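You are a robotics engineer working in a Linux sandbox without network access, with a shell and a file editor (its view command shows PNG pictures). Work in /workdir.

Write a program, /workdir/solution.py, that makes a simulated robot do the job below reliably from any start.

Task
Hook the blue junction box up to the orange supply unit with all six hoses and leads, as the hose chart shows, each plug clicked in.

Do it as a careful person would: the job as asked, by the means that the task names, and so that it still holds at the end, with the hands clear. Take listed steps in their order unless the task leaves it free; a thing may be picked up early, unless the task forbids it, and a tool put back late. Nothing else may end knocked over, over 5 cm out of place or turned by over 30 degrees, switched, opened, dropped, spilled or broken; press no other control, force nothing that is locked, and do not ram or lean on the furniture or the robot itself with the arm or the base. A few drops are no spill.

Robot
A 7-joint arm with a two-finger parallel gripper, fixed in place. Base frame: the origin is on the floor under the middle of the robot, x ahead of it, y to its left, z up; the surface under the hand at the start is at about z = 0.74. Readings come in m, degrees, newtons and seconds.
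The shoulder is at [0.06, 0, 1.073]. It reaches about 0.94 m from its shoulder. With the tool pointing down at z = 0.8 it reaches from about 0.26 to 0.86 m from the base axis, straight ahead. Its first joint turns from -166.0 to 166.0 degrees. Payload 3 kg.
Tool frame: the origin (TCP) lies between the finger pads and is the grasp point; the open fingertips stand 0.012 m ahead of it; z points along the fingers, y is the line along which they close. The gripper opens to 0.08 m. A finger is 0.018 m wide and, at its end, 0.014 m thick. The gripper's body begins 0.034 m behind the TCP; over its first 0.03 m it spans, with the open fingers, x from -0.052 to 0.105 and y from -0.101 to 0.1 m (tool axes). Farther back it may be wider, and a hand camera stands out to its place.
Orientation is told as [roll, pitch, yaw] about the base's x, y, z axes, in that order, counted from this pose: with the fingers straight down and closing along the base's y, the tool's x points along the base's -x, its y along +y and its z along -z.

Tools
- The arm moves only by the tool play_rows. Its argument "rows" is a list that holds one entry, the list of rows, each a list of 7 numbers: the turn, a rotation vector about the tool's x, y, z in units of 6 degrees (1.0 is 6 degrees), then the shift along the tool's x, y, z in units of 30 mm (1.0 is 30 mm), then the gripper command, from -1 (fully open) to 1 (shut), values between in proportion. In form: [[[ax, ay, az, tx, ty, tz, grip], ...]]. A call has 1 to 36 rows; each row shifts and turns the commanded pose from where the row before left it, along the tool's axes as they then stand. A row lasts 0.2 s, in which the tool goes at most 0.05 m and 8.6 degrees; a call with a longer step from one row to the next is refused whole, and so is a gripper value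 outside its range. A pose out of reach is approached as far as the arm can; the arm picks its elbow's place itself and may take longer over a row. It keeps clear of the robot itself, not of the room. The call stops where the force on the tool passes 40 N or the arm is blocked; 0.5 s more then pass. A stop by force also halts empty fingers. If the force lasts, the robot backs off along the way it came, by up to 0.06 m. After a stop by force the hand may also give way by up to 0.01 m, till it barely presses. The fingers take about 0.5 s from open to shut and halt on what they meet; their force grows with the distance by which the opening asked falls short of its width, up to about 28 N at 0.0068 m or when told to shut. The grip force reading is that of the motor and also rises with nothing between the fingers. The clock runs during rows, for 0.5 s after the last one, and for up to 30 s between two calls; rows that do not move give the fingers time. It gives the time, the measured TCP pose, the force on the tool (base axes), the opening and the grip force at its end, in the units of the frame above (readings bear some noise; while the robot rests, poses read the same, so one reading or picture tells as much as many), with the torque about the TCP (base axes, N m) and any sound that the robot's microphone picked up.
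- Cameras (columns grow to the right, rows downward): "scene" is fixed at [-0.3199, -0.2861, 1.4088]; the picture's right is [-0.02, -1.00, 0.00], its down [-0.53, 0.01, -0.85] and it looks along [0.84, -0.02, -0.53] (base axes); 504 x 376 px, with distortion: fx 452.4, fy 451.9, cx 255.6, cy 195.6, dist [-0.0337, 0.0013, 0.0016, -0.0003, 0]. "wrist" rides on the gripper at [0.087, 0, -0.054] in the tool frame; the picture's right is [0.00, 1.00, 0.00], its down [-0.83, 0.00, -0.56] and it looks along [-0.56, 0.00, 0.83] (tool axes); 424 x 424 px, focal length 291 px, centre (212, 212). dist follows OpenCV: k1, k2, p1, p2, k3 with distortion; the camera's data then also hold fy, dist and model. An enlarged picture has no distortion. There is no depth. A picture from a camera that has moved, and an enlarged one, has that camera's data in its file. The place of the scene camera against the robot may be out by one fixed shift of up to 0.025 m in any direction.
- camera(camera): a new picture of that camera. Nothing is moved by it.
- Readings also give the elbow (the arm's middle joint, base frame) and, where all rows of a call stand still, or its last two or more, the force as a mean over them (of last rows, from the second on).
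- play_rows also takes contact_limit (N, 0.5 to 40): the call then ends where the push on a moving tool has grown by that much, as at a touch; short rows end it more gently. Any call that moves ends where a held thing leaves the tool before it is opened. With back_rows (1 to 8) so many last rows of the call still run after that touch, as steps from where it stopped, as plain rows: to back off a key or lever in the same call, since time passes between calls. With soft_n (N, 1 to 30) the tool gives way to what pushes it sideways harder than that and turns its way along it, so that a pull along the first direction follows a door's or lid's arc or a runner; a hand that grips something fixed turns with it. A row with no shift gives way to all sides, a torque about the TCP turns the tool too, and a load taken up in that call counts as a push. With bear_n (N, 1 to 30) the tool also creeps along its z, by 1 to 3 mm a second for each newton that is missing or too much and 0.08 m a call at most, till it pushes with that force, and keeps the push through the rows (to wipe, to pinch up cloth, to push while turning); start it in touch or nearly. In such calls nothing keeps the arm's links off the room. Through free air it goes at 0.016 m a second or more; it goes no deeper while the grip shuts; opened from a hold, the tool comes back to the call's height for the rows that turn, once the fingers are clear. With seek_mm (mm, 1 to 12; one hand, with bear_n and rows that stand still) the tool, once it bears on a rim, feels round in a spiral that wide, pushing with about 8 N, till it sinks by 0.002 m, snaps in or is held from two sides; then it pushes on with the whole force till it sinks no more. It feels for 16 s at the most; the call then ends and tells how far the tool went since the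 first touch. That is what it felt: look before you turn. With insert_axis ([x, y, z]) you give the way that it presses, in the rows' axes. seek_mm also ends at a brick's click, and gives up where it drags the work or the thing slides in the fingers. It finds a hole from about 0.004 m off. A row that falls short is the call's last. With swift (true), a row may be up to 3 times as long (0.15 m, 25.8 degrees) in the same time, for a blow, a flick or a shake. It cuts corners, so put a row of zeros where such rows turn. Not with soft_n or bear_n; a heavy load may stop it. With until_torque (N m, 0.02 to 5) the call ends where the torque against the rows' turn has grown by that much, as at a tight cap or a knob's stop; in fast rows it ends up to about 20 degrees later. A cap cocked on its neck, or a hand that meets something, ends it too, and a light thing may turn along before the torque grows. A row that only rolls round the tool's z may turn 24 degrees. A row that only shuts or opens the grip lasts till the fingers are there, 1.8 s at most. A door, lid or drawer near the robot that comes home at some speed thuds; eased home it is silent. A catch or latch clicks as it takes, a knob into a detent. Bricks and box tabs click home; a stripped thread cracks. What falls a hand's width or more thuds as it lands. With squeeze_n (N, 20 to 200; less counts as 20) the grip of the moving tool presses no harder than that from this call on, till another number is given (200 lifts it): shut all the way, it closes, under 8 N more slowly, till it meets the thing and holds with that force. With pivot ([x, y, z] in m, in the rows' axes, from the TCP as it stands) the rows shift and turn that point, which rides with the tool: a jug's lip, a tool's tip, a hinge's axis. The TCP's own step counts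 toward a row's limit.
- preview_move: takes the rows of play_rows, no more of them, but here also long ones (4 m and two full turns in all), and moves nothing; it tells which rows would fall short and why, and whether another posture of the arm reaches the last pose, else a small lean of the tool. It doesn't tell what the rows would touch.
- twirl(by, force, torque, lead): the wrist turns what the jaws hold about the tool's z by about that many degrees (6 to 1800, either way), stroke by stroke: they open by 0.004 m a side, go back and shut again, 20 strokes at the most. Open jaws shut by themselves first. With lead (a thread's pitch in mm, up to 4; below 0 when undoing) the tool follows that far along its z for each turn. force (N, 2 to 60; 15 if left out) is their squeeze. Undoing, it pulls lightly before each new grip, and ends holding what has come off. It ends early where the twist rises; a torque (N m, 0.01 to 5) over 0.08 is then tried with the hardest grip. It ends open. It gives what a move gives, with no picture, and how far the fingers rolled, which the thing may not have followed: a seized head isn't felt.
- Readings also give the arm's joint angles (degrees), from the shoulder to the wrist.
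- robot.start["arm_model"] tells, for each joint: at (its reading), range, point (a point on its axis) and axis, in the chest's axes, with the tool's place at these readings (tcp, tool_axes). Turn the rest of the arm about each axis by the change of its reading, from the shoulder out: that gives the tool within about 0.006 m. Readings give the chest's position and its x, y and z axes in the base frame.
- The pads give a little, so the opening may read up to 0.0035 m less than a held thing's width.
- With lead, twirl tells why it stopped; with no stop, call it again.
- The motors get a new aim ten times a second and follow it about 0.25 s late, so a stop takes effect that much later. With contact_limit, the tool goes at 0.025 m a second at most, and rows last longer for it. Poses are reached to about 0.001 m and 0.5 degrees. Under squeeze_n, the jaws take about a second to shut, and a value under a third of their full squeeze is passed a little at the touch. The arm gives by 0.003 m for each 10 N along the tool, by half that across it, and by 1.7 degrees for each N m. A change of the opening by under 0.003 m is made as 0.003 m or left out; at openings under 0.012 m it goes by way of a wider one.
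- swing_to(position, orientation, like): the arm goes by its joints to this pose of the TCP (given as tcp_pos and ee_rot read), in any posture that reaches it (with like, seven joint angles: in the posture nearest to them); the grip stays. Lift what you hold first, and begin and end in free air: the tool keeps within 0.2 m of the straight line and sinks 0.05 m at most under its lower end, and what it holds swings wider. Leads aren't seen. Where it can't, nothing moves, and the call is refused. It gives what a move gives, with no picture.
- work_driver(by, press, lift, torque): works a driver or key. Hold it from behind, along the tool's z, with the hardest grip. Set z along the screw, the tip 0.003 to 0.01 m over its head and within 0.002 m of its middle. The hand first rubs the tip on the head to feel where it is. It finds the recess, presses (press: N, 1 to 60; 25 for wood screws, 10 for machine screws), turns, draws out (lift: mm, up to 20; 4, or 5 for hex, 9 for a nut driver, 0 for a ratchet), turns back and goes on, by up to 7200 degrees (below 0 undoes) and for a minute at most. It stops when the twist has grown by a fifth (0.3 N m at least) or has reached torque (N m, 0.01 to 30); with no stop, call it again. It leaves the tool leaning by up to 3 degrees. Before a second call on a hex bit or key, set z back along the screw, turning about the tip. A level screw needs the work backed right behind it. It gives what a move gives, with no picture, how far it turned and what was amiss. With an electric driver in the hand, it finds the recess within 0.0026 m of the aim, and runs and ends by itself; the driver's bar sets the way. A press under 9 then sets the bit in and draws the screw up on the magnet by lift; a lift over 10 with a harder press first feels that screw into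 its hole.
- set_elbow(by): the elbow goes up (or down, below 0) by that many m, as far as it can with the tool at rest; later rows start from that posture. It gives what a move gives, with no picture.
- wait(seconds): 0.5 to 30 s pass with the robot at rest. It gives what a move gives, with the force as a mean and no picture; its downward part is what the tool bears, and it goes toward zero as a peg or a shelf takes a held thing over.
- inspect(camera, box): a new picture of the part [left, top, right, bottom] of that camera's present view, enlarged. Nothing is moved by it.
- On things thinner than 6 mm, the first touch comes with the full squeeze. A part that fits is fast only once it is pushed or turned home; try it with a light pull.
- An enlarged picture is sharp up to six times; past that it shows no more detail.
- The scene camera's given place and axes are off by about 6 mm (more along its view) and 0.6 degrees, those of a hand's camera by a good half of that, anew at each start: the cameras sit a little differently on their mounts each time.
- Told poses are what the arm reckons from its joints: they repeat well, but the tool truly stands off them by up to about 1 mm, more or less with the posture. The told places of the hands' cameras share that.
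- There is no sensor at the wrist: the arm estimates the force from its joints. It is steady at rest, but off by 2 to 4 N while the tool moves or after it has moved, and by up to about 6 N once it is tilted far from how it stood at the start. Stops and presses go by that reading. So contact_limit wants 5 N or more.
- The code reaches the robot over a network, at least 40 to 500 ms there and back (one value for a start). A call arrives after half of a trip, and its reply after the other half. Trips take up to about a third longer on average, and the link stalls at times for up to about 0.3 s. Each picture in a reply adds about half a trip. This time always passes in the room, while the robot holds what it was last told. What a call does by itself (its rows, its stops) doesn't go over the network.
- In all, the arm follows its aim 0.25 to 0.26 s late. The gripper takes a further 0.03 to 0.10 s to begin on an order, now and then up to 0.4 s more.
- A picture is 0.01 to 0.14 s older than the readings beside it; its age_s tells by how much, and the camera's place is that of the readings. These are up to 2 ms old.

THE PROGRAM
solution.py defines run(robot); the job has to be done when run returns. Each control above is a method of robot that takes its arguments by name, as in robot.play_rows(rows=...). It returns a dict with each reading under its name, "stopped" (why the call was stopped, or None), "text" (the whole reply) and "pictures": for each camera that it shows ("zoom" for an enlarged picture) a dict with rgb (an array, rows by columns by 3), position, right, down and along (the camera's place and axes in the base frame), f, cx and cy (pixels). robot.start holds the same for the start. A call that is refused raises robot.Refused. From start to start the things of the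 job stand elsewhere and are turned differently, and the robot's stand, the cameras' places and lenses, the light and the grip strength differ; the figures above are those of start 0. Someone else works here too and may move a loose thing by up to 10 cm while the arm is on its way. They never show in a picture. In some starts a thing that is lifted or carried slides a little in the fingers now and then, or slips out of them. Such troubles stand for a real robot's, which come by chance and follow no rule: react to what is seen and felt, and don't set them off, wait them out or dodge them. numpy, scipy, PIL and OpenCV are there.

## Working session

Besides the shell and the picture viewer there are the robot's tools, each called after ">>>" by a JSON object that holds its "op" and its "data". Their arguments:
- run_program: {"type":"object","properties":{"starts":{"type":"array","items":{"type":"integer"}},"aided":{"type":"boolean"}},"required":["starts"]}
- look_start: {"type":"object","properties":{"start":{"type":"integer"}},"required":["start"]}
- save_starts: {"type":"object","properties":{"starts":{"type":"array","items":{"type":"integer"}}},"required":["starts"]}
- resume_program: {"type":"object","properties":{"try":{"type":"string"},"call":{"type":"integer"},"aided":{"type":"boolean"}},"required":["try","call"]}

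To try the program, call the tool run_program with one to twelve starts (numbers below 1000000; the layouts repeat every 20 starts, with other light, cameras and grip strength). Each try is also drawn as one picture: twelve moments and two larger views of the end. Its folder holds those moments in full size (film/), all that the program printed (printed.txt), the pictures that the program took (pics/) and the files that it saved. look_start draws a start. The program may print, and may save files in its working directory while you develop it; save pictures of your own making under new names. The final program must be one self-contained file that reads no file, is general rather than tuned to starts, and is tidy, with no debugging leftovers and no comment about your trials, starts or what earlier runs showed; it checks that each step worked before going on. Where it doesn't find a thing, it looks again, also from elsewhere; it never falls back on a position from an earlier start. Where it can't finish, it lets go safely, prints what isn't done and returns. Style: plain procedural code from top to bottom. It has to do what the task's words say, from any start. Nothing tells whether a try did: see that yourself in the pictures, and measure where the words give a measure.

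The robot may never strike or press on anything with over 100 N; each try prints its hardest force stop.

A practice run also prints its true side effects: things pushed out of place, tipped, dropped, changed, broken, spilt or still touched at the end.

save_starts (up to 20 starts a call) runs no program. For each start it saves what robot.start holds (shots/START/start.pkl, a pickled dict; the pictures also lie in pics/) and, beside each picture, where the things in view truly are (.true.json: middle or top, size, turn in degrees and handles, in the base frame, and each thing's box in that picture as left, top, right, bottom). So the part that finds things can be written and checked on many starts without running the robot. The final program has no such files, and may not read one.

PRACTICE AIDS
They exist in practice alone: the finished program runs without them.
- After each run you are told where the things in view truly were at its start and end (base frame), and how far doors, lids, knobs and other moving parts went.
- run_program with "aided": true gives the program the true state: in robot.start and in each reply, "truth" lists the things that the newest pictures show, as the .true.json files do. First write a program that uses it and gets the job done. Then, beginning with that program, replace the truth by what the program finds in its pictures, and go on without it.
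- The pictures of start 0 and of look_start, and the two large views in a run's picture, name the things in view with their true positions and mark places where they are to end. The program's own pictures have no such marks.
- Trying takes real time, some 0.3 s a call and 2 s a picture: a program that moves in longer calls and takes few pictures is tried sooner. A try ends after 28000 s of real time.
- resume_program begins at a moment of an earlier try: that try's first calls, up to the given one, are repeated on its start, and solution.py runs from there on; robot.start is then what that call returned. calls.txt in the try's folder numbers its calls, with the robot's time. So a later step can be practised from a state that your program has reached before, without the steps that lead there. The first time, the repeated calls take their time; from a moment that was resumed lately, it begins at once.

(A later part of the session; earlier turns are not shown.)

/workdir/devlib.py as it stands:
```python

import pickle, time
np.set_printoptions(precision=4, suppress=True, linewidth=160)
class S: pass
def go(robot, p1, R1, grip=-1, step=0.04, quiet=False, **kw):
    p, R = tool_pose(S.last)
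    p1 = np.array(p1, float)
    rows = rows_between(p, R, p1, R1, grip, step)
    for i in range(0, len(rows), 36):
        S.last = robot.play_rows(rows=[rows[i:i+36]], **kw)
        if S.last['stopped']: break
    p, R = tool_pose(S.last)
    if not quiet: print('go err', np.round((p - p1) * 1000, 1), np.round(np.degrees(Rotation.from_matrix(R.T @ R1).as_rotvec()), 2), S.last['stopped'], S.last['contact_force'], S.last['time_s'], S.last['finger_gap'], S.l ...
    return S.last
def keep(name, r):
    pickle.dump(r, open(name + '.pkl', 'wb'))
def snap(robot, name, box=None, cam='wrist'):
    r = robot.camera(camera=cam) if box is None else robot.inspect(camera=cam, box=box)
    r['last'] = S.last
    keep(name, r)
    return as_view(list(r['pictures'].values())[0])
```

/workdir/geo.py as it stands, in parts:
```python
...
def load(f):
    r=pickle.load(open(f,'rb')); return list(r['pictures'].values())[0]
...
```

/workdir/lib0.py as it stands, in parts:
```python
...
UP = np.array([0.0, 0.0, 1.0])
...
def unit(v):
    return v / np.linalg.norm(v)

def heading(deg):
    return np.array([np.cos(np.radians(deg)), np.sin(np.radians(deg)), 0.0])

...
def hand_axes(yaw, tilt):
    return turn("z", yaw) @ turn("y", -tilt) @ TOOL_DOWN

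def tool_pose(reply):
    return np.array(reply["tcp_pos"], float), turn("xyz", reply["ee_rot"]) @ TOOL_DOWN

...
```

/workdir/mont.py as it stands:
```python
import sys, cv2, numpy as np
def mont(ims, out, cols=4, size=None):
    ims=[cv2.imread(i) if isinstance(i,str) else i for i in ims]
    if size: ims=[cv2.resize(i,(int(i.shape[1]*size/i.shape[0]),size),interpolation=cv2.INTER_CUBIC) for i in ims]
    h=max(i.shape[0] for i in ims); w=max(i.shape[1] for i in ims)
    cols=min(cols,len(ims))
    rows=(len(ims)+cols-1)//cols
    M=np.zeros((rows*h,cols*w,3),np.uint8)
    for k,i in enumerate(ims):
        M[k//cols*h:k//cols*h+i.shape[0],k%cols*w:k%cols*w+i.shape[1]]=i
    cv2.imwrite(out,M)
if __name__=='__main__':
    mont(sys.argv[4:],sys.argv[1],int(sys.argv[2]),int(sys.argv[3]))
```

```bash
cd /workdir; head -20 runs/006_start6/printed.txt | cut -c1-200; cat > pk.py <<'EOF'
import sys, pickle, cv2
from mont import mont
D=sys.argv[1]; cols=int(sys.argv[2]); size=int(sys.argv[3])
ims=[]
for n in sys.argv[4:]:
    r=pickle.load(open(f'{D}/{n}.pkl','rb')); im=list(r['pictures'].values())[0]['rgb'][:,:,::-1].copy()
    cv2.putText(im,n,(3,16),0,0.55,(255,0,255),1); ims.append(im)
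mont(ims,'v/m.png',cols,size)
EOF
python3 pk.py runs/006_start6 4 340 a0 a1 a2 a3 a4 a5 a6 a7 a8 a9 a10
```

```text
go err [ 0.   0.1 -0.2] [-0.02 -0.1   0.18] None [0.2, -0.9, -0.4] 3.3 0.0399 [3.9, 45.1, 39.6, 106.4, -14.7, 22.9, -46.3] {}
go err [0.3 0.6 0.5] [-0.2 -0.1  0. ] None [-1.0, 0.4, 0.2] 5.2 0.0399 [9.4, 56.4, 32.8, 101.6, -18.0, 15.4, -46.9] {}
    7.1 [0.563, 0.4762, 0.7554] [0.2, -25.3, 89.8] [-0.6, 0.8, 0.5] [-0.23, 0.13, -0.11] 0.0157 39.8 None ['mean force: [-0.73, 0.8, 0.39]']
go err [-0.1 -1.2  0. ] [-0.14 -0.   -0.09] None [-0.3, -1.3, -1.5] 8.6 0.0157 [6.1, 49.3, 36.7, 105.2, -16.2, 19.4, -46.2] {}
   truth [([0.563, 0.49, 0.808], -1.0, 90), ([0.563, -0.086, 0.748], 0.0, 90)]
go err [0.5 0.9 0.7] [-0.14 -0.   -0.09] None [0.3, -1.8, -2.1] 12.1 0.0157 [61.8, 60.3, -23.3, 76.2, 0.9, 30.0, 51.9] {}
    13.1 [0.6425, 0.5352, 0.802] [-0.2, -25.0, 0.1] [0.2, -1.9, -1.8] [-0.09, 0.13, 0.08] 0.0157 39.3 None ['mean force: [0.26, -1.88, -1.8]']
   truth [([0.657, 0.535, 0.795], -90.0, 90), ([0.555, 0.044, 0.748], 5.0, 90)]
go err [-0.6 -0.2 -0.6] [-0.16  0.    0.09] None [0.9, -2.2, -1.6] 14.8 0.0157 [59.4, 62.8, -22.6, 71.1, 1.1, 31.9, 50.6] {}
    16.0 [0.6643, 0.5351, 0.8013] [-0.2, -25.0, 0.0] [0.7, -2.5, -1.6] [0.07, 0.25, 0.1] 0.0157 40.5 None []
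    16.8 [0.6661, 0.535, 0.8015] [-0.2, -25.0, 0.1] [1.1, -2.9, -1.6] [0.12, 0.18, 0.22] 0.0157 39.8 None []
    17.7 [0.6679, 0.5352, 0.8016] [-0.2, -25.0, 0.1] [0.7, -2.3, -2.0] [-0.17, 0.2, 0.12] 0.0157 40.4 None []
    18.5 [0.6691, 0.5352, 0.8019] [-0.2, -25.0, 0.0] [0.8, -1.9, -2.3] [-0.24, 0.12, 0.03] 0.0157 39.2 None []
    19.5 [0.6707, 0.5348, 0.8023] [-0.2, -25.1, 0.1] [-3.0, -3.5, -0.7] [-0.17, 0.03, -0.03] 0.0157 39.8 None []
    20.3 [0.6726, 0.5352, 0.8022] [-0.3, -25.0, -0.1] [-2.8, -3.6, -0.4] [-0.24, -0.04, -0.05] 0.0157 39.1 None []
    21.1 [0.6744, 0.5348, 0.8024] [-0.2, -25.0, 0.0] [-3.1, -3.3, -0.4] [-0.18, -0.01, 0.03] 0.0157 39.5 None []
    22.0 [0.6755, 0.535, 0.8024] [-0.3, -25.0, 0.0] [-7.3, -5.1, 0.9] [-0.26, 0.01, -0.14] 0.0157 40.2 None []
    22.9 [0.676, 0.535, 0.8025] [-0.3, -24.9, -0.1] [-9.7, -5.8, 1.0] [-0.27, -0.01, -0.26] 0.0157 40.2 None []
    23.7 [0.677, 0.5351, 0.8023] [-0.3, -24.8, -0.1] [-13.6, -6.5, 1.5] [-0.09, 0.01, -0.2] 0.0157 40.2 None []
    24.6 [0.6807, 0.5352, 0.8023] [-0.3, -24.9, 0.0] [-9.3, -5.0, 0.8] [-0.04, 0.15, -0.1] 0.0157 39.6 None ['heard: snap']
```

View /workdir/v/m.png

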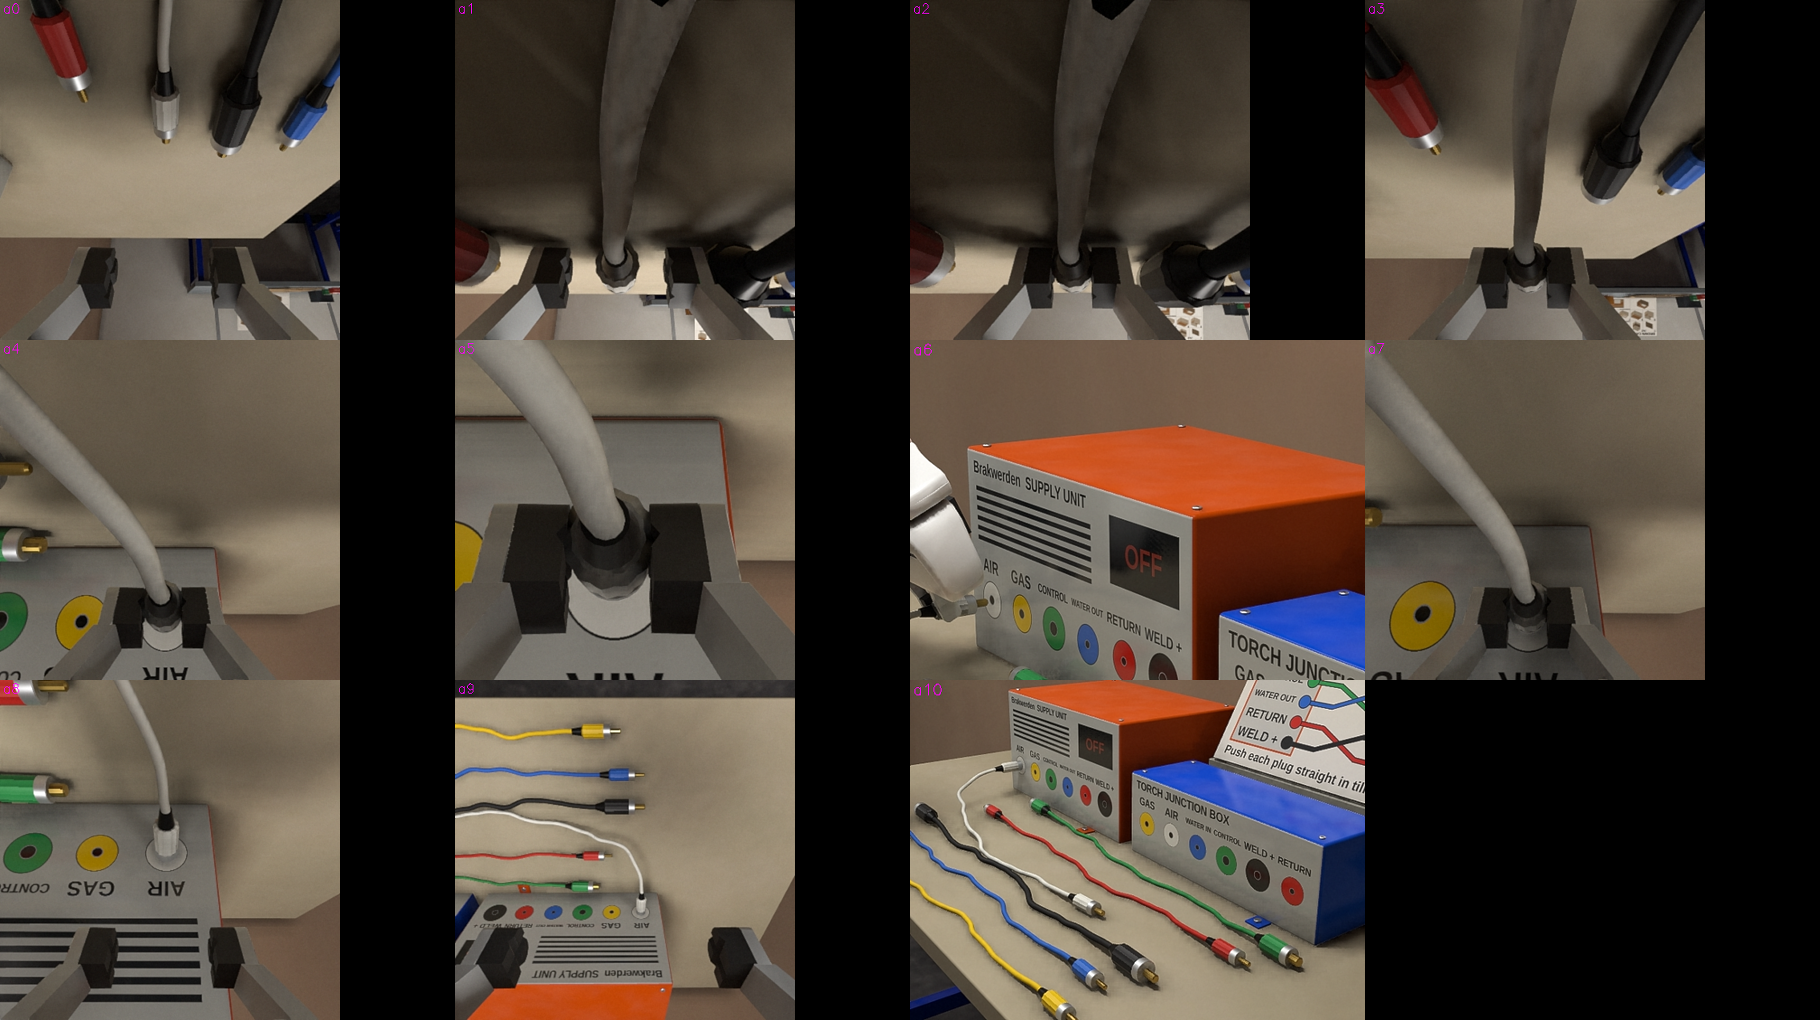

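```bash
cd /workdir
cat >> devlib.py <<'EOF'
def extra(r):
    return [l for l in r['text'].split('\n') if not any(l.startswith(k) for k in ('time_s','tcp_pos','ee_rot','contact_force','ft_torque','finger_gap','grasp_force','joint','elbow','chest','mean f'))]
def show(r, tag=''):
    print('   ', tag, r['time_s'], r['tcp_pos'], r['ee_rot'], r['contact_force'], r['finger_gap'], r['stopped'], extra(r))
def still(robot, g, n=2, tag=None):
    S.last = robot.play_rows(rows=[[[0,0,0,0,0,0,g]]*n])
    if tag is not None: show(S.last, tag)
def tr(robot, name):
    r = robot.camera(camera='scene')
    print('   truth', [(t['centre'], t['yaw'], t['tilt']) for t in r['truth'] if t['name']==name+' plug'])
EOF
cat lib0.py devlib.py > solution.py; cat >> solution.py <<'EOF'
def run(robot):
    S.last = robot.start
    c = np.array([0.563,0.491,0.748]); R = hand_axes(90, 25)
    p = c - 0.0155*heading(90) + 0.007*UP
    go(robot, p+0.1*UP, R, 0, quiet=True)
    go(robot, p, R, 0, step=0.02, quiet=True)
    still(robot, 1, 4)
    go(robot, p+0.06*UP, R, 1, step=0.02, quiet=True)
    port = np.array([0.7156,0.5350,0.7950]); R = hand_axes(0, 25)
    q = port - 0.0343*heading(0) + 0.007*UP
    X = heading(0); Y = heading(90)
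    go(robot, q-0.025*X, R, 1, step=0.02, quiet=True)
    for dy, dz in [(1.5,0),(2.5,0),(3.5,0),(5,0),(-2.5,0),(-3.5,0),(0,2.5),(0,3.5),(0,-2.5),(0,-3.5),(8,0)]:
        o = q + (dy*Y + dz*UP)/1000
        go(robot, o-0.02*X, R, 1, quiet=True); go(robot, o-0.02*X, R, 1, quiet=True)
        p0 = tool_pose(S.last)[0]
        r = go(robot, o-0.005*X, R, 1, step=0.002, quiet=True, contact_limit=7)
        print((dy,dz), ((p0-q)*1000).round(1), ((tool_pose(r)[0]-q)*1000).round(1), r['contact_force'], r['stopped'], extra(r))
        go(robot, o-0.02*X, R, 1, quiet=True)
    tr(robot,'white')
    o = q + (4*Y + 3*UP)/1000
    go(robot, o-0.02*X, R, 1, quiet=True); go(robot, o-0.018*X, R, 1, quiet=True)
    S.last = r = robot.play_rows(rows=[[[0,0,0,0,0,0,1]]*10], bear_n=22, seek_mm=7, insert_axis=[float(v) for v in R.T@X])
    print(((tool_pose(r)[0]-q)*1000).round(1)); print(r['text']); print({k:v for k,v in r.items() if k!='text' and k!='truth'})
    still(robot, 1, 2, 'after')
    tr(robot,'white')
    for i in range(8):
        d = R.T @ (-0.002*heading(0)) / 0.03
        S.last = robot.play_rows(rows=[[[0,0,0,*map(float,d),1]]]); show(S.last)
    tr(robot,'white')
EOF
```

```text
(no output)
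```

>>> {"op": "run_program", "data": {"starts": [6], "aided": true}}

```text
start 6: the program ran to its end; ended at 83 s after 64 calls; force stops 1, the hardest at 40 N; side effects: hk white a is still touched; picture: runs/007_start6/film.png
truly, at the start (base frame, m): white air hose middle [0.563, 0.2, 0.744]; white plug middle [0.563, 0.491, 0.748], turned 0.0 degrees; white plug middle [0.563, -0.091, 0.748], turned 0.0 degrees; yellow gas hose middle [0.411, 0.175, 0.744]; yellow plug middle [0.408, 0.466, 0.748], turned 1.0 degrees; yellow plug middle [0.414, -0.116, 0.748], turned 1.0 degrees; green control lead middle [0.677, 0.127, 0.744]; green plug middle [0.69, 0.419, 0.75], turned -3.0 degrees; green plug middle [0.664, -0.165, 0.75], turned -3.0 degrees; blue water hose middle [0.467, 0.209, 0.744]; blue plug middle [0.466, 0.501, 0.748], turned 0.0 degrees; blue plug middle [0.469, -0.082, 0.748], turned 0.0 degrees; red water hose middle [0.617, 0.156, 0.744]; red plug middle [0.615, 0.448, 0.748], turned 0.0 degrees; red plug middle [0.617, -0.135, 0.748], turned 0.0 degrees; black welding lead middle [0.515, 0.2, 0.745]
truly, at the end (base frame, m): white air hose middle [0.553, 0.342, 0.756]; white plug middle [0.681, 0.536, 0.795], turned -91.0 degrees; white plug middle [0.552, 0.058, 0.748], turned 5.0 degrees; yellow gas hose middle [0.411, 0.175, 0.744]; yellow plug middle [0.408, 0.466, 0.748], turned 1.0 degrees; yellow plug middle [0.414, -0.116, 0.748], turned 1.0 degrees; green control lead middle [0.677, 0.127, 0.744]; green plug middle [0.69, 0.419, 0.75], turned -3.0 degrees; green plug middle [0.664, -0.165, 0.75], turned -3.0 degrees; blue water hose middle [0.467, 0.209, 0.744]; blue plug middle [0.466, 0.501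, 0.748], turned 0.0 degrees; blue plug middle [0.469, -0.082, 0.748], turned 0.0 degrees; red water hose middle [0.617, 0.156, 0.744]; red plug middle [0.615, 0.448, 0.748], turned 0.0 degrees; red plug middle [0.617, -0.135, 0.748], turned 0.0 degrees; black welding lead middle [0.515, 0.2, 0.745]
, -0.0035]
chest position: [-0.0002, -0.0001, 1.073]
chest axes: [[1.0, -0.0001, 0.0], [0.0001, 1.0, 0.0], [0.0, 0.0, 1.0]]
heard: snap
stops so far: 1, the hardest at 40 N
stopped in row 10: it sank and bears again, or is held from two sides; the commanded pose is now the measured one
{'stopped': 'stopped in row 10: it sank and bears again, or is held from two sides; the commanded pose is now the measured one', 'time_s': 74.2, 'tcp_pos': [0.6814, 0.5357, 0.8019], 'ee_rot': [-0.7, -23.9, -0.3], 'contact_force': [-2.7, -3.5, -1.8], 'mean force': [-8.55, -2.21, -1.53], 'ft_torque': [-0.07, 0.17, -0.01], 'finger_gap': 0.0157, 'grasp_force': 39.5, 'joint angles': [55.5, 66.3, -20.2, 62.7, -0.1, 37.0, 50.2], 'elbow': [0.265, 0.248, 1.1289], "joints allow a turn about the tool's z of": [80.0, -280.0], 'the tool went since the first touch': [0.0141, -0.0041, -0.0035], 'chest position': [-0.0002, -0.0001, 1.073], 'chest axes': [[1.0, -0.0001, 0.0], [0.0001, 1.0, 0.0], [0.0, 0.0, 1.0]], 'heard': 'snap', 'stops so far': '1, the hardest at 40 N', 'stopped in row 10': 'it sank and bears again, or is held from two sides; the commanded pose is now the measured one', 'pictures': {}}
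    after 75.2 [0.6814, 0.5357, 0.8019] [-0.7, -23.9, -0.3] [-0.4, -3.5, -1.6] 0.0157 None ['stops so far: 1, the hardest at 40 N']
   truth [([0.696, 0.535, 0.795], -91.0, 90), ([0.552, 0.058, 0.748], 6.0, 90)]
     76.3 [0.6814, 0.5356, 0.8018] [-0.6, -23.9, -0.3] [4.1, -1.7, -2.8] 0.0157 None ['stops so far: 1, the hardest at 40 N']
     77.1 [0.681, 0.5356, 0.8018] [-0.6, -24.0, -0.3] [9.5, -0.7, -3.7] 0.0157 None ['stops so far: 1, the hardest at 40 N']
     78.0 [0.6794, 0.5354, 0.8018] [-0.6, -24.0, -0.2] [9.0, -0.5, -3.0] 0.0157 None ['stops so far: 1, the hardest at 40 N']
     78.8 [0.6752, 0.5357, 0.8015] [-0.6, -24.0, -0.5] [3.3, -2.0, -1.2] 0.0157 None ['stops so far: 1, the hardest at 40 N']
     79.7 [0.6739, 0.5358, 0.8019] [-0.6, -24.0, -0.5] [3.3, -2.9, -1.2] 0.0157 None ['stops so far: 1, the hardest at 40 N']
     80.5 [0.6702, 0.5357, 0.8019] [-0.7, -23.9, -0.5] [-0.3, -4.1, -0.1] 0.0157 None ['heard: pop', 'stops so far: 1, the hardest at 40 N']
     81.4 [0.6687, 0.5357, 0.802] [-0.7, -23.9, -0.4] [0.8, -3.4, -0.8] 0.0157 None ['stops so far: 1, the hardest at 40 N']
     82.2 [0.6662, 0.536, 0.8013] [-0.7, -23.8, -0.4] [-0.4, -2.5, -1.1] 0.0157 None ['stops so far: 1, the hardest at 40 N']
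   truth [([0.681, 0.536, 0.795], -91.0, 90), ([0.552, 0.058, 0.748], 5.0, 90)]
```

```bash
cd /workdir; head -22 runs/007_start6/printed.txt | cut -c1-250; tail -24 runs/007_start6/calls.txt | head -16
```

```text
(1.5, 0) [-19.4   1.2   0.4] [-13.9   2.3   0.2] [0.1, -1.7, -1.6] stopped in row 6: the force on the tool changed by as much as was asked; the commanded pose now lies on the row's line, as far along as the tool got ['stops so far: 1, the hardest at 
(2.5, 0) [-19.3   2.8   0.2] [-13.7   3.7  -0.1] [1.3, -3.5, -1.1] stopped in row 6: the force on the tool changed by as much as was asked; the commanded pose now lies on the row's line, as far along as the tool got ['stops so far: 1, the hardest at 
(3.5, 0) [-19.8   3.7   0.5] [-13.7   4.5   0.3] [-0.2, -1.9, -1.6] stopped in row 6: the force on the tool changed by as much as was asked; the commanded pose now lies on the row's line, as far along as the tool got ['stops so far: 1, the hardest at
(5, 0) [-19.9   6.1   0.2] [-13.6   5.7   0.2] [-0.9, -1.0, -1.3] stopped in row 6: the force on the tool changed by as much as was asked; the commanded pose now lies on the row's line, as far along as the tool got ['stops so far: 1, the hardest at 4
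(-2.5, 0) [-19.7  -2.6   0. ] [-13.2  -1.7  -0.7] [-2.2, -0.5, -1.6] stopped in row 7: the force on the tool changed by as much as was asked; the commanded pose now lies on the row's line, as far along as the tool got ['stops so far: 1, the hardest a
(-3.5, 0) [-19.7  -3.2   0.9] [-13.7  -2.8  -0.2] [-0.2, -1.4, -2.3] stopped in row 6: the force on the tool changed by as much as was asked; the commanded pose now lies on the row's line, as far along as the tool got ['stops so far: 1, the hardest a
(0, 2.5) [-20.4   0.1   2.1] [-13.8   0.2   1.7] [0.5, -1.6, -1.6] stopped in row 6: the force on the tool changed by as much as was asked; the commanded pose now lies on the row's line, as far along as the tool got ['stops so far: 1, the hardest at 
(0, 3.5) [-19.2  -0.1   2.7] [-13.8   0.    3.1] [-0.6, -2.1, -1.2] stopped in row 6: the force on the tool changed by as much as was asked; the commanded pose now lies on the row's line, as far along as the tool got ['stops so far: 1, the hardest at
(0, -2.5) [-19.4  -0.9  -2.9] [-12.2  -0.1  -1.2] [-2.1, -3.4, 0.8] stopped in row 6: the force on the tool changed by as much as was asked; the commanded pose now lies on the row's line, as far along as the tool got ['stops so far: 1, the hardest at
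(0, -3.5) [-19.8  -0.1  -3.3] [-13.9   1.   -2.7] [-0.9, -4.1, 1.4] stopped in row 6: the force on the tool changed by as much as was asked; the commanded pose now lies on the row's line, as far along as the tool got ['stops so far: 1, the hardest at
(8, 0) [-19.8   8.1  -0.1] [-13.9   8.8  -0.5] [-1.1, -2.9, -0.1] stopped in row 6: the force on the tool changed by as much as was asked; the commanded pose now lies on the row's line, as far along as the tool got ['stops so far: 1, the hardest at 4
   truth [([0.676, 0.542, 0.796], -88.0, 91), ([0.552, 0.057, 0.748], 5.0, 90)]
[ 0.1  0.7 -0.1]
time_s: 74.2
tcp_pos: [0.6814, 0.5357, 0.8019]
ee_rot: [-0.7, -23.9, -0.3]
contact_force: [-2.7, -3.5, -1.8]
mean force: [-8.55, -2.21, -1.53]
ft_torque: [-0.07, 0.17, -0.01]
finger_gap: 0.0157
grasp_force: 39.5
joint angles: [55.5, 66.3, -20.2, 62.7, -0.1, 37.0, 50.2]
41 52.6 s play_rows
42 53.5 s play_rows
43 54.3 s play_rows
44 56.3 s play_rows
45 57.1 s play_rows
46 58.0 s play_rows
47 58.8 s play_rows
48 60.7 s play_rows
49 61.6 s play_rows
50 61.7 s camera
51 62.6 s play_rows
52 63.5 s play_rows
53 74.2 s play_rows
54 75.2 s play_rows
55 75.4 s camera
56 76.3 s play_rows
```

```bash
cd /workdir
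head -8 runs/007_start6/calls.txt; python3 - <<'EOF'
import re
s=open('devlib.py').read()
s=s.replace('''    p, R = tool_pose(S.last)
    p1 = np.array(p1, float)
''','''    p, R = getattr(S, 'cmd', None) or tool_pose(S.last)
    p1 = np.array(p1, float)
''').replace('''    p, R = tool_pose(S.last)
    if not quiet:''','''    p, R = tool_pose(S.last)
    S.cmd = (p, R) if S.last['stopped'] else (p1, R1)
    if not quiet or S.last['stopped'] or 'heard' in S.last:''').replace("S.last['joint angles'], {k: v for k, v in S.last.items() if 'sound' in k or 'hear' in k or 'micro' in k})","S.last.get('heard',''))").replace("S.last['stopped'], S.last['contact_force'], S.last['time_s']","(S.last['stopped'] or '')[:70], S.last['contact_force'], S.last['time_s']")
s+='''
def seek(robot, X, n=24, mm=6):
    R = S.cmd[1]
    S.last = r = robot.play_rows(rows=[[[0,0,0,0,0,0,1]]*10], bear_n=n, seek_mm=mm, insert_axis=[float(v) for v in R.T@X])
    S.cmd = tool_pose(r)
    print('  seek', r['time_s'], r['tcp_pos'], r.get('the tool went since the first touch'), r.get('heard'), r['finger_gap'], (r['stopped'] or '')[:90])
    return r
def top(robot, name, x, y, g=-1, z=1.08):
    R = hand_axes(0,-30)
    go(robot, np.array([x,y,z]) - R@np.array([0.087,0,-0.054]), R, g, quiet=True); snap(robot, name)
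'''
open('devlib.py','w').write(s)
EOF
cat lib0.py devlib.py > solution.py; cat >> solution.py <<'EOF'
def run(robot):
    S.last = robot.start
    X = heading(0); Y = heading(90)
    # diagonal grasp of the left green plug
    c = np.array([0.661,0.478,0.750]); R = hand_axes(28, 25)
    p = c - 0.010*Y + 0.006*UP - 0.003*heading(28)
    go(robot, p+0.1*UP-0.02*X, R, -1)
    go(robot, p+0.03*UP, R, -1, step=0.02)
    go(robot, p, R, -1, step=0.01)
    snap(robot,'a0')
    for g in (-0.5,0,0.3,1): still(robot, g, 2, g)
    snap(robot,'a1'); tr(robot,'green'); print(p)
    go(robot, p+0.04*UP-0.03*X, R, 1, step=0.02)
    tr(robot,'green')
    port = np.array([0.7156,0.4227,0.7950]); R = hand_axes(0, 25)
    q = port - 0.034*X + 0.006*UP
    go(robot, q-0.035*X, R, 1, step=0.02); tr(robot,'green')
    snap(robot,'a2')
    seek(robot, X); tr(robot,'green')
    still(robot, 0, 3)
    p,R=tool_pose(S.last)
    go(robot, p+0.08*UP-0.03*X, R, 0, step=0.02)
    top(robot,'a3',0.58,0.3); top(robot,'a4',0.58,0.0); tr(robot,'green')
    # pinch the hose behind the right plug and lay it down further out
    t = [t for t in robot.camera(camera='scene')['truth'] if t['name']=='green plug']
    t = min(t, key=lambda t: t['centre'][1]); c = np.array(t['centre']); h = t['yaw']-90
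    R = hand_axes(-28, 15)
    p = c - 0.05*heading(h); p[2] = 0.7555
    go(robot, p+0.1*UP-0.02*X, R, -1)
    go(robot, p+0.03*UP, R, -1, step=0.02)
    go(robot, p, R, -1, step=0.01)
    snap(robot,'a5')
    for g in (0,1): still(robot, g, 2, g)
    go(robot, p+0.04*UP-0.02*X, R, 1, step=0.02); tr(robot,'green')
    snap(robot,'a6'); snap(robot,'a7',cam='scene',box=[150,100,400,290])
    R = hand_axes(-60, 15); p = np.array([0.585,-0.01,0.757])
    go(robot, p+0.04*UP, R, 1, step=0.02); tr(robot,'green')
    go(robot, p+0.006*UP, R, 1, step=0.01); tr(robot,'green')
    still(robot, 0.4, 3)
    go(robot, p+0.08*UP, R, 0.4, step=0.02); tr(robot,'green')
    top(robot,'a8',0.58,0.0)
    snap(robot,'a9',cam='scene',box=[50,100,400,370])
EOF
```

```text
1 3.3 s play_rows
2 5.3 s play_rows
3 6.9 s play_rows
4 8.3 s play_rows
5 11.7 s play_rows
6 12.6 s play_rows
7 13.4 s play_rows
8 15.3 s play_rows
```

>>> {"op": "run_program", "data": {"starts": [14], "aided": true}}

```text
start 14: the program ran to its end; ended at 69 s after 45 calls; force stops 0; side effects: none; picture: runs/008_start14/film.png
truly, at the start (base frame, m): white air hose middle [0.563, 0.2, 0.744]; white plug middle [0.563, 0.491, 0.748], turned 0.0 degrees; white plug middle [0.563, -0.091, 0.748], turned 0.0 degrees; yellow gas hose middle [0.421, 0.092, 0.744]; yellow plug middle [0.408, 0.383, 0.748], turned 2.0 degrees; yellow plug middle [0.433, -0.198, 0.748], turned 2.0 degrees; green control lead middle [0.665, 0.186, 0.744]; green plug middle [0.661, 0.478, 0.75], turned 0.0 degrees; green plug middle [0.666, -0.106, 0.75], turned 0.0 degrees; blue water hose middle [0.469, 0.2, 0.744]; blue plug middle [0.469, 0.492, 0.748], turned 0.0 degrees; blue plug middle [0.469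, -0.092, 0.748], turned 0.0 degrees; red water hose middle [0.612, 0.144, 0.744]; red plug middle [0.604, 0.436, 0.748], turned 2.0 degrees; red plug middle [0.619, -0.147, 0.748], turned 2.0 degrees; black welding lead middle [0.515, 0.2, 0.745]
truly, at the end (base frame, m): white air hose middle [0.563, 0.2, 0.744]; white plug middle [0.563, 0.491, 0.748], turned 0.0 degrees; white plug middle [0.563, -0.091, 0.748], turned 0.0 degrees; yellow gas hose middle [0.421, 0.092, 0.744]; yellow plug middle [0.408, 0.383, 0.748], turned 2.0 degrees; yellow plug middle [0.433, -0.198, 0.748], turned 2.0 degrees; green control lead middle [0.589, 0.216, 0.748]; green plug middle [0.673, 0.49, 0.75], turned 167.0 degrees; green plug middle [0.61, -0.054, 0.757], turned 31.0 degrees; blue water hose middle [0.469, 0.2, 0.744]; blue plug middle [0.469, 0.492, 0.748], turned 0.0 degrees; blue plug middle [0.469, -0.092, 0.748], turned 0.0 degrees; red water hose middle [0.603, 0.144, 0.744]; red plug middle [0.604, 0.436, 0.748], turned 2.0 degrees; red plug middle [0.619, -0.146, 0.748], turned 7.0 degrees; black welding lead middle [0.515, 0.2, 0.745]
go err [ 0.2 -0.4  0.4] [ 0.02  0.   -0.18]  [0.4, -0.2, 1.1] 4.2 0.0801 
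go err [0.  1.2 0.7] [ 0.02  0.   -0.18]  [1.4, -0.5, 0.2] 6.4 0.0801 
go err [-0.6  0.8  0.7] [ 0.02  0.   -0.18]  [-0.2, -0.4, 0.6] 7.9 0.0801 
    -0.5 9.5 [0.6576, 0.4673, 0.7566] [0.1, -25.0, 28.3] [-0.9, -0.2, 0.5] 0.0601 None []
    0 10.8 [0.6576, 0.4673, 0.7566] [0.1, -25.0, 28.3] [-0.8, -0.2, 0.3] 0.0538 None []
    0.3 11.9 [0.6576, 0.4673, 0.7566] [0.1, -25.0, 28.3] [-0.9, -0.6, 0.4] 0.0538 None []
    1 13.0 [0.6576, 0.4673, 0.7566] [0.1, -25.0, 28.3] [-1.0, -0.5, 0.4] 0.0538 None []
   truth [([0.663, 0.475, 0.75], -1.0, 90), ([0.666, -0.109, 0.75], 0.0, 90)]
[0.6584 0.4666 0.756 ]
go err [-0.6  0.   0.6] [ 0.23 -0.    0.27]  [-0.2, -0.2, -0.6] 14.9 0.0538 
   truth [([0.633, 0.474, 0.79], -1.0, 90), ([0.666, -0.104, 0.75], 0.0, 90)]
go err [-0.2  0.6  0.9] [-0.04  0.2  -0.09]  [0.4, 1.1, -1.0] 16.8 0.0538 
   truth [([0.654, 0.428, 0.795], -29.0, 90), ([0.673, -0.134, 0.75], 1.0, 90)]
  seek 37.6 [0.687, 0.4231, 0.807] [0.0001, -0.0009, 0.0059] None 0.0538 
   truth [([0.695, 0.428, 0.8], -29.0, 90), ([0.673, -0.135, 0.75], 8.0, 90)]
go err [ 3.9 -2.4  0.7] [-0.31 -0.   -0.45]  [0.4, 0.3, -0.6] 41.4 0.0538 
go err [ 2.7 -1.8  0.5] [ 0.25  0.4  -0.26]  [1.1, 1.0, 2.8] 43.8 0.0798 thud
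   truth [([0.644, 0.466, 0.75], -3.0, 90), ([0.67, -0.114, 0.75], 14.0, 90)]
go err [-0.5 -1.5  1.2] [-0.05 -0.1  -0.58]  [0.4, -0.3, 0.3] 49.9 0.0798 
go err [-0.  -2.1  0.7] [-0.13 -0.2  -0.48]  [0.1, 0.9, 2.0] 51.4 0.0798 
go err [-0.3 -2.4  0.9] [-0.13 -0.2  -0.48]  [0.3, 0.5, 1.6] 52.9 0.0798 
    0 54.5 [0.6576, -0.0675, 0.7566] [0.0, -14.9, -28.5] [0.5, 0.6, 1.4] 0.0398 None []
    1 55.8 [0.6574, -0.0675, 0.7567] [0.0, -14.8, -28.7] [-0.9, 0.7, 1.4] 0.0049 None []
go err [-0.6 -1.8  0.1] [-0.05 -0.1  -0.58]  [-0.1, 1.1, -0.4] 57.1 0.0049 
   truth [([0.643, 0.446, 0.75], -3.0, 90), ([0.681, -0.092, 0.791], 59.0, 90)]
go err [ 0.1 -1.8  0.9] [-0.13 -0.1  -0.48]  [0.1, -0.1, 0.4] 59.8 0.0049 
   truth [([0.672, 0.49, 0.75], 167.0, 90), ([0.608, -0.056, 0.793], 26.0, 92)]
go err [ 0.3 -1.1  1.1] [-0.1  -0.2  -0.39]  [-0.3, 0.6, 0.5] 61.8 0.0049 
   truth [([0.672, 0.49, 0.75], 167.0, 90), ([0.608, -0.055, 0.758], 27.0, 91)]
go err [ 0.1 -1.7  1.1] [-0.   -0.2  -0.39]  [1.0, -0.1, -0.5] 65.2 0.0239 
   truth [([0.673, 0.49, 0.75], 167.0, 90), ([0.61, -0.054, 0.757], 31.0, 92)]
```

```bash
cd /workdir; python3 pk.py runs/008_start14 4 330 a0 a1 a3 a4 a5 a6 a8 a9
```

```text
(no output)
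```

View /workdir/v/m.png

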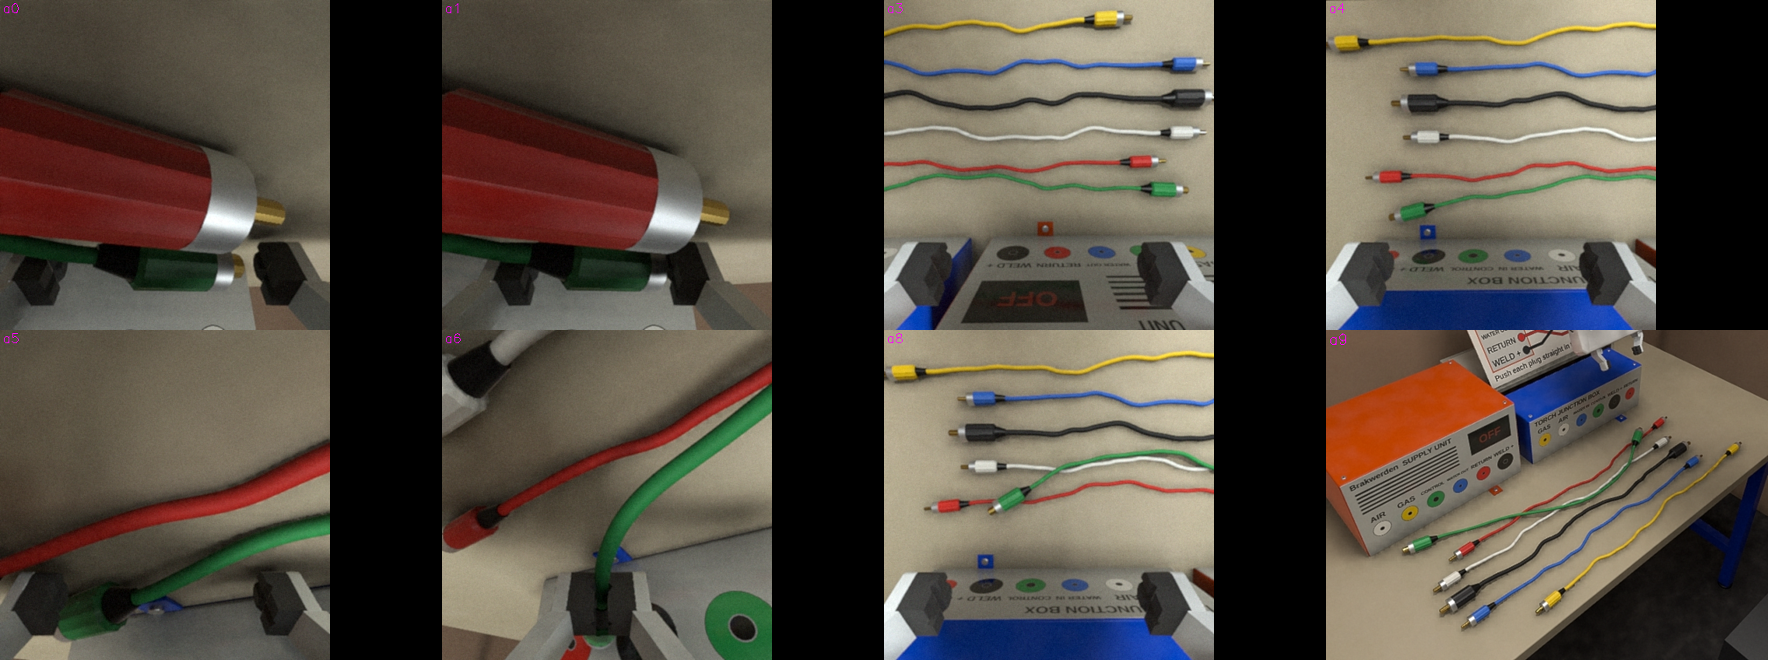

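```bash
cd /workdir
cat >> lib0.py <<'EOF'

SHOULDER = np.array([0.06, 0.0, 1.073])
CAMERA_PLACE = np.array([0.087, 0.0, -0.054])
CAMERA_AXES = np.array([[0.0, -0.8264, -0.563], [1.0, 0.0, 0.0], [0.0, -0.563, 0.8264]])

def stretch(p, R):
    arm = p - 0.207 * R[..., 2] - SHOULDER
    along = np.sum(arm * R[..., 2], -1)
    return np.hypot(along, np.sqrt(np.sum(arm * arm, -1) - along ** 2) - 0.088)

def look_pose(eye, target, yaw):
    for back in np.arange(0, 0.5, 0.02):
        place = eye + back * unit((SHOULDER - eye) * [1, 1, 0])
        along = unit(target - place)
        side = -1 if np.cross(heading(yaw), place - SHOULDER)[2] > 0 else 1
        for swing in (0, 15, 30, 45):
            right = heading(yaw + side * swing + 90)
            right = unit(right - along * (right @ along))
            R = np.column_stack([right, np.cross(along, right), along]) @ CAMERA_AXES.T
            R = Rotation.from_matrix(R).as_matrix()
            if stretch(place - R @ CAMERA_PLACE, R) < 0.69:
                return place - R @ CAMERA_PLACE, R
EOF
cat lib0.py devlib.py > solution.py; cat >> solution.py <<'EOF'
def run(robot):
    S.last = robot.start
    X = heading(0); Y = heading(90)
    for tilt in (10, 20):
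        R = hand_axes(0, tilt); S.cmd = tool_pose(S.last)
        go(robot, [0.665, 0.30, 0.83], R, 1, quiet=True)
        r = go(robot, [0.70, 0.30, 0.83], R, 1, step=0.0015, contact_limit=6)
        print('tilt', tilt, 'front', 0.7156 - r['tcp_pos'][0])
        go(robot, [0.66, 0.30, 0.83], R, 1, quiet=True)
    go(robot, [0.5, -0.3, 0.9], R, 1, quiet=True)
    for tilt, z in ((0, 0.76), (20, 0.765), (32, 0.775), (42, 0.79)):
        R = hand_axes(-60, tilt)
        go(robot, [0.52, -0.36, z+0.02], R, 1, quiet=True); go(robot, [0.52, -0.36, z], R, 1, quiet=True)
        r = go(robot, [0.52, -0.36, 0.745], R, 1, step=0.0015, contact_limit=6)
        print('tilt', tilt, 'low', r['tcp_pos'][2] - 0.74, r['ft_torque'])
        go(robot, [0.52, -0.36, 0.81], R, 1, quiet=True)
    print(extra(S.last))
    for rows in ([[0,0,0,0,0,-30,0]], [[0,0,20,0,0,0,0]]*3, [[0,10,0,0,0,0,0]]):
        print(robot.preview_move(rows=[rows]))
EOF
```

```text
(no output)
```

>>> {"op": "run_program", "data": {"starts": [6]}}

```text
start 6: the program ran to its end; ended at 45 s after 26 calls; force stops 0; side effects: none; picture: runs/009_start6/film.png
truly, at the start (base frame, m): white air hose middle [0.563, 0.2, 0.744]; white plug middle [0.563, 0.491, 0.748], turned 0.0 degrees; white plug middle [0.563, -0.091, 0.748], turned 0.0 degrees; yellow gas hose middle [0.411, 0.175, 0.744]; yellow plug middle [0.408, 0.466, 0.748], turned 1.0 degrees; yellow plug middle [0.414, -0.116, 0.748], turned 1.0 degrees; green control lead middle [0.677, 0.127, 0.744]; green plug middle [0.69, 0.419, 0.75], turned -3.0 degrees; green plug middle [0.664, -0.165, 0.75], turned -3.0 degrees; blue water hose middle [0.467, 0.209, 0.744]; blue plug middle [0.466, 0.501, 0.748], turned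 0.0 degrees; blue plug middle [0.469, -0.082, 0.748], turned 0.0 degrees; red water hose middle [0.617, 0.156, 0.744]; red plug middle [0.615, 0.448, 0.748], turned 0.0 degrees; red plug middle [0.617, -0.135, 0.748], turned 0.0 degrees; black welding lead middle [0.515, 0.2, 0.745]
truly, at the end (base frame, m): white air hose middle [0.563, 0.2, 0.744]; white plug middle [0.563, 0.491, 0.748], turned 0.0 degrees; white plug middle [0.563, -0.091, 0.748], turned 0.0 degrees; yellow gas hose middle [0.411, 0.175, 0.744]; yellow plug middle [0.408, 0.466, 0.748], turned 1.0 degrees; yellow plug middle [0.414, -0.116, 0.748], turned 1.0 degrees; blue water hose middle [0.467, 0.209, 0.744]; blue plug middle [0.466, 0.501, 0.748], turned 0.0 degrees; blue plug middle [0.469, -0.082, 0.748], turned 0.0 degrees; black welding lead middle [0.515, 0.2, 0.745]; black plug middle [0.516, 0.498, 0.752], turned 0.0 degrees; black plug middle [0.516, -0.098, 0.752], turned 0.0 degrees
go err [-28.4   0.1   0.1] [-0.02  0.   -0.1 ] stopped in row 7: the force on the tool changed by as much as was aske [-0.3, -1.8, -0.4] 5.4 0.0 
tilt 10 front 0.04400000000000004
go err [-18.2   0.7   0.1] [0.  0.2 0. ] stopped in row 15: the force on the tool changed by as much as was ask [0.3, -1.1, -3.2] 10.9 0.0 
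tilt 20 front 0.03380000000000005
go err [ 2.4 -1.   7.5] [-0.2  0.1  0.1] stopped in row 7: the force on the tool changed by as much as was aske [-0.1, -0.2, 0.6] 21.0 0.0 
tilt 0 low 0.012499999999999956 [-0.2, 0.0, 0.06]
go err [-0.6  0.3  9.7] [ 0.13 -0.3  -0.19] stopped in row 10: the force on the tool changed by as much as was ask [-1.4, 0.1, 1.6] 26.9 0.0 
tilt 20 low 0.014700000000000046 [-0.16, 0.07, 0.06]
go err [-1.1 -1.1 10.2] [-0.09 -0.1   0.17] stopped in row 17: the force on the tool changed by as much as was ask [-1.5, -1.1, -0.4] 35.0 0.0 
tilt 32 low 0.015199999999999991 [-0.06, -0.2, 0.1]
go err [ 1.7  2.4 21.6] [ 0.27 -0.5   0.07] stopped in row 19: the force on the tool changed by as much as was ask [-0.6, 0.6, 0.4] 43.2 0.0 
tilt 42 low 0.026599999999999957 [-0.24, -0.07, 0.16]
[]
{'stopped': None, 'text': 'every row is in reach', 'every row is in reach': '', 'pictures': {}}
{'stopped': None, 'text': 'would fall short: row 2, 3 (row 2: joint 6, 7 at its end (1 is at the shoulder); short by 0.002 m and 112.0 degrees; another posture of the arm reaches the last pose)', 'would fall short': 'row 2, 3 (row 2: joint 6, 7 at its end (1 is at the shoulder); short by 0.002 m and 112.0 degrees; another posture of the arm reaches the last pose)', 'pictures': {}}
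{'stopped': None, 'text': 'every row is in reach', 'every row is in reach': '', 'pictures': {}}
```

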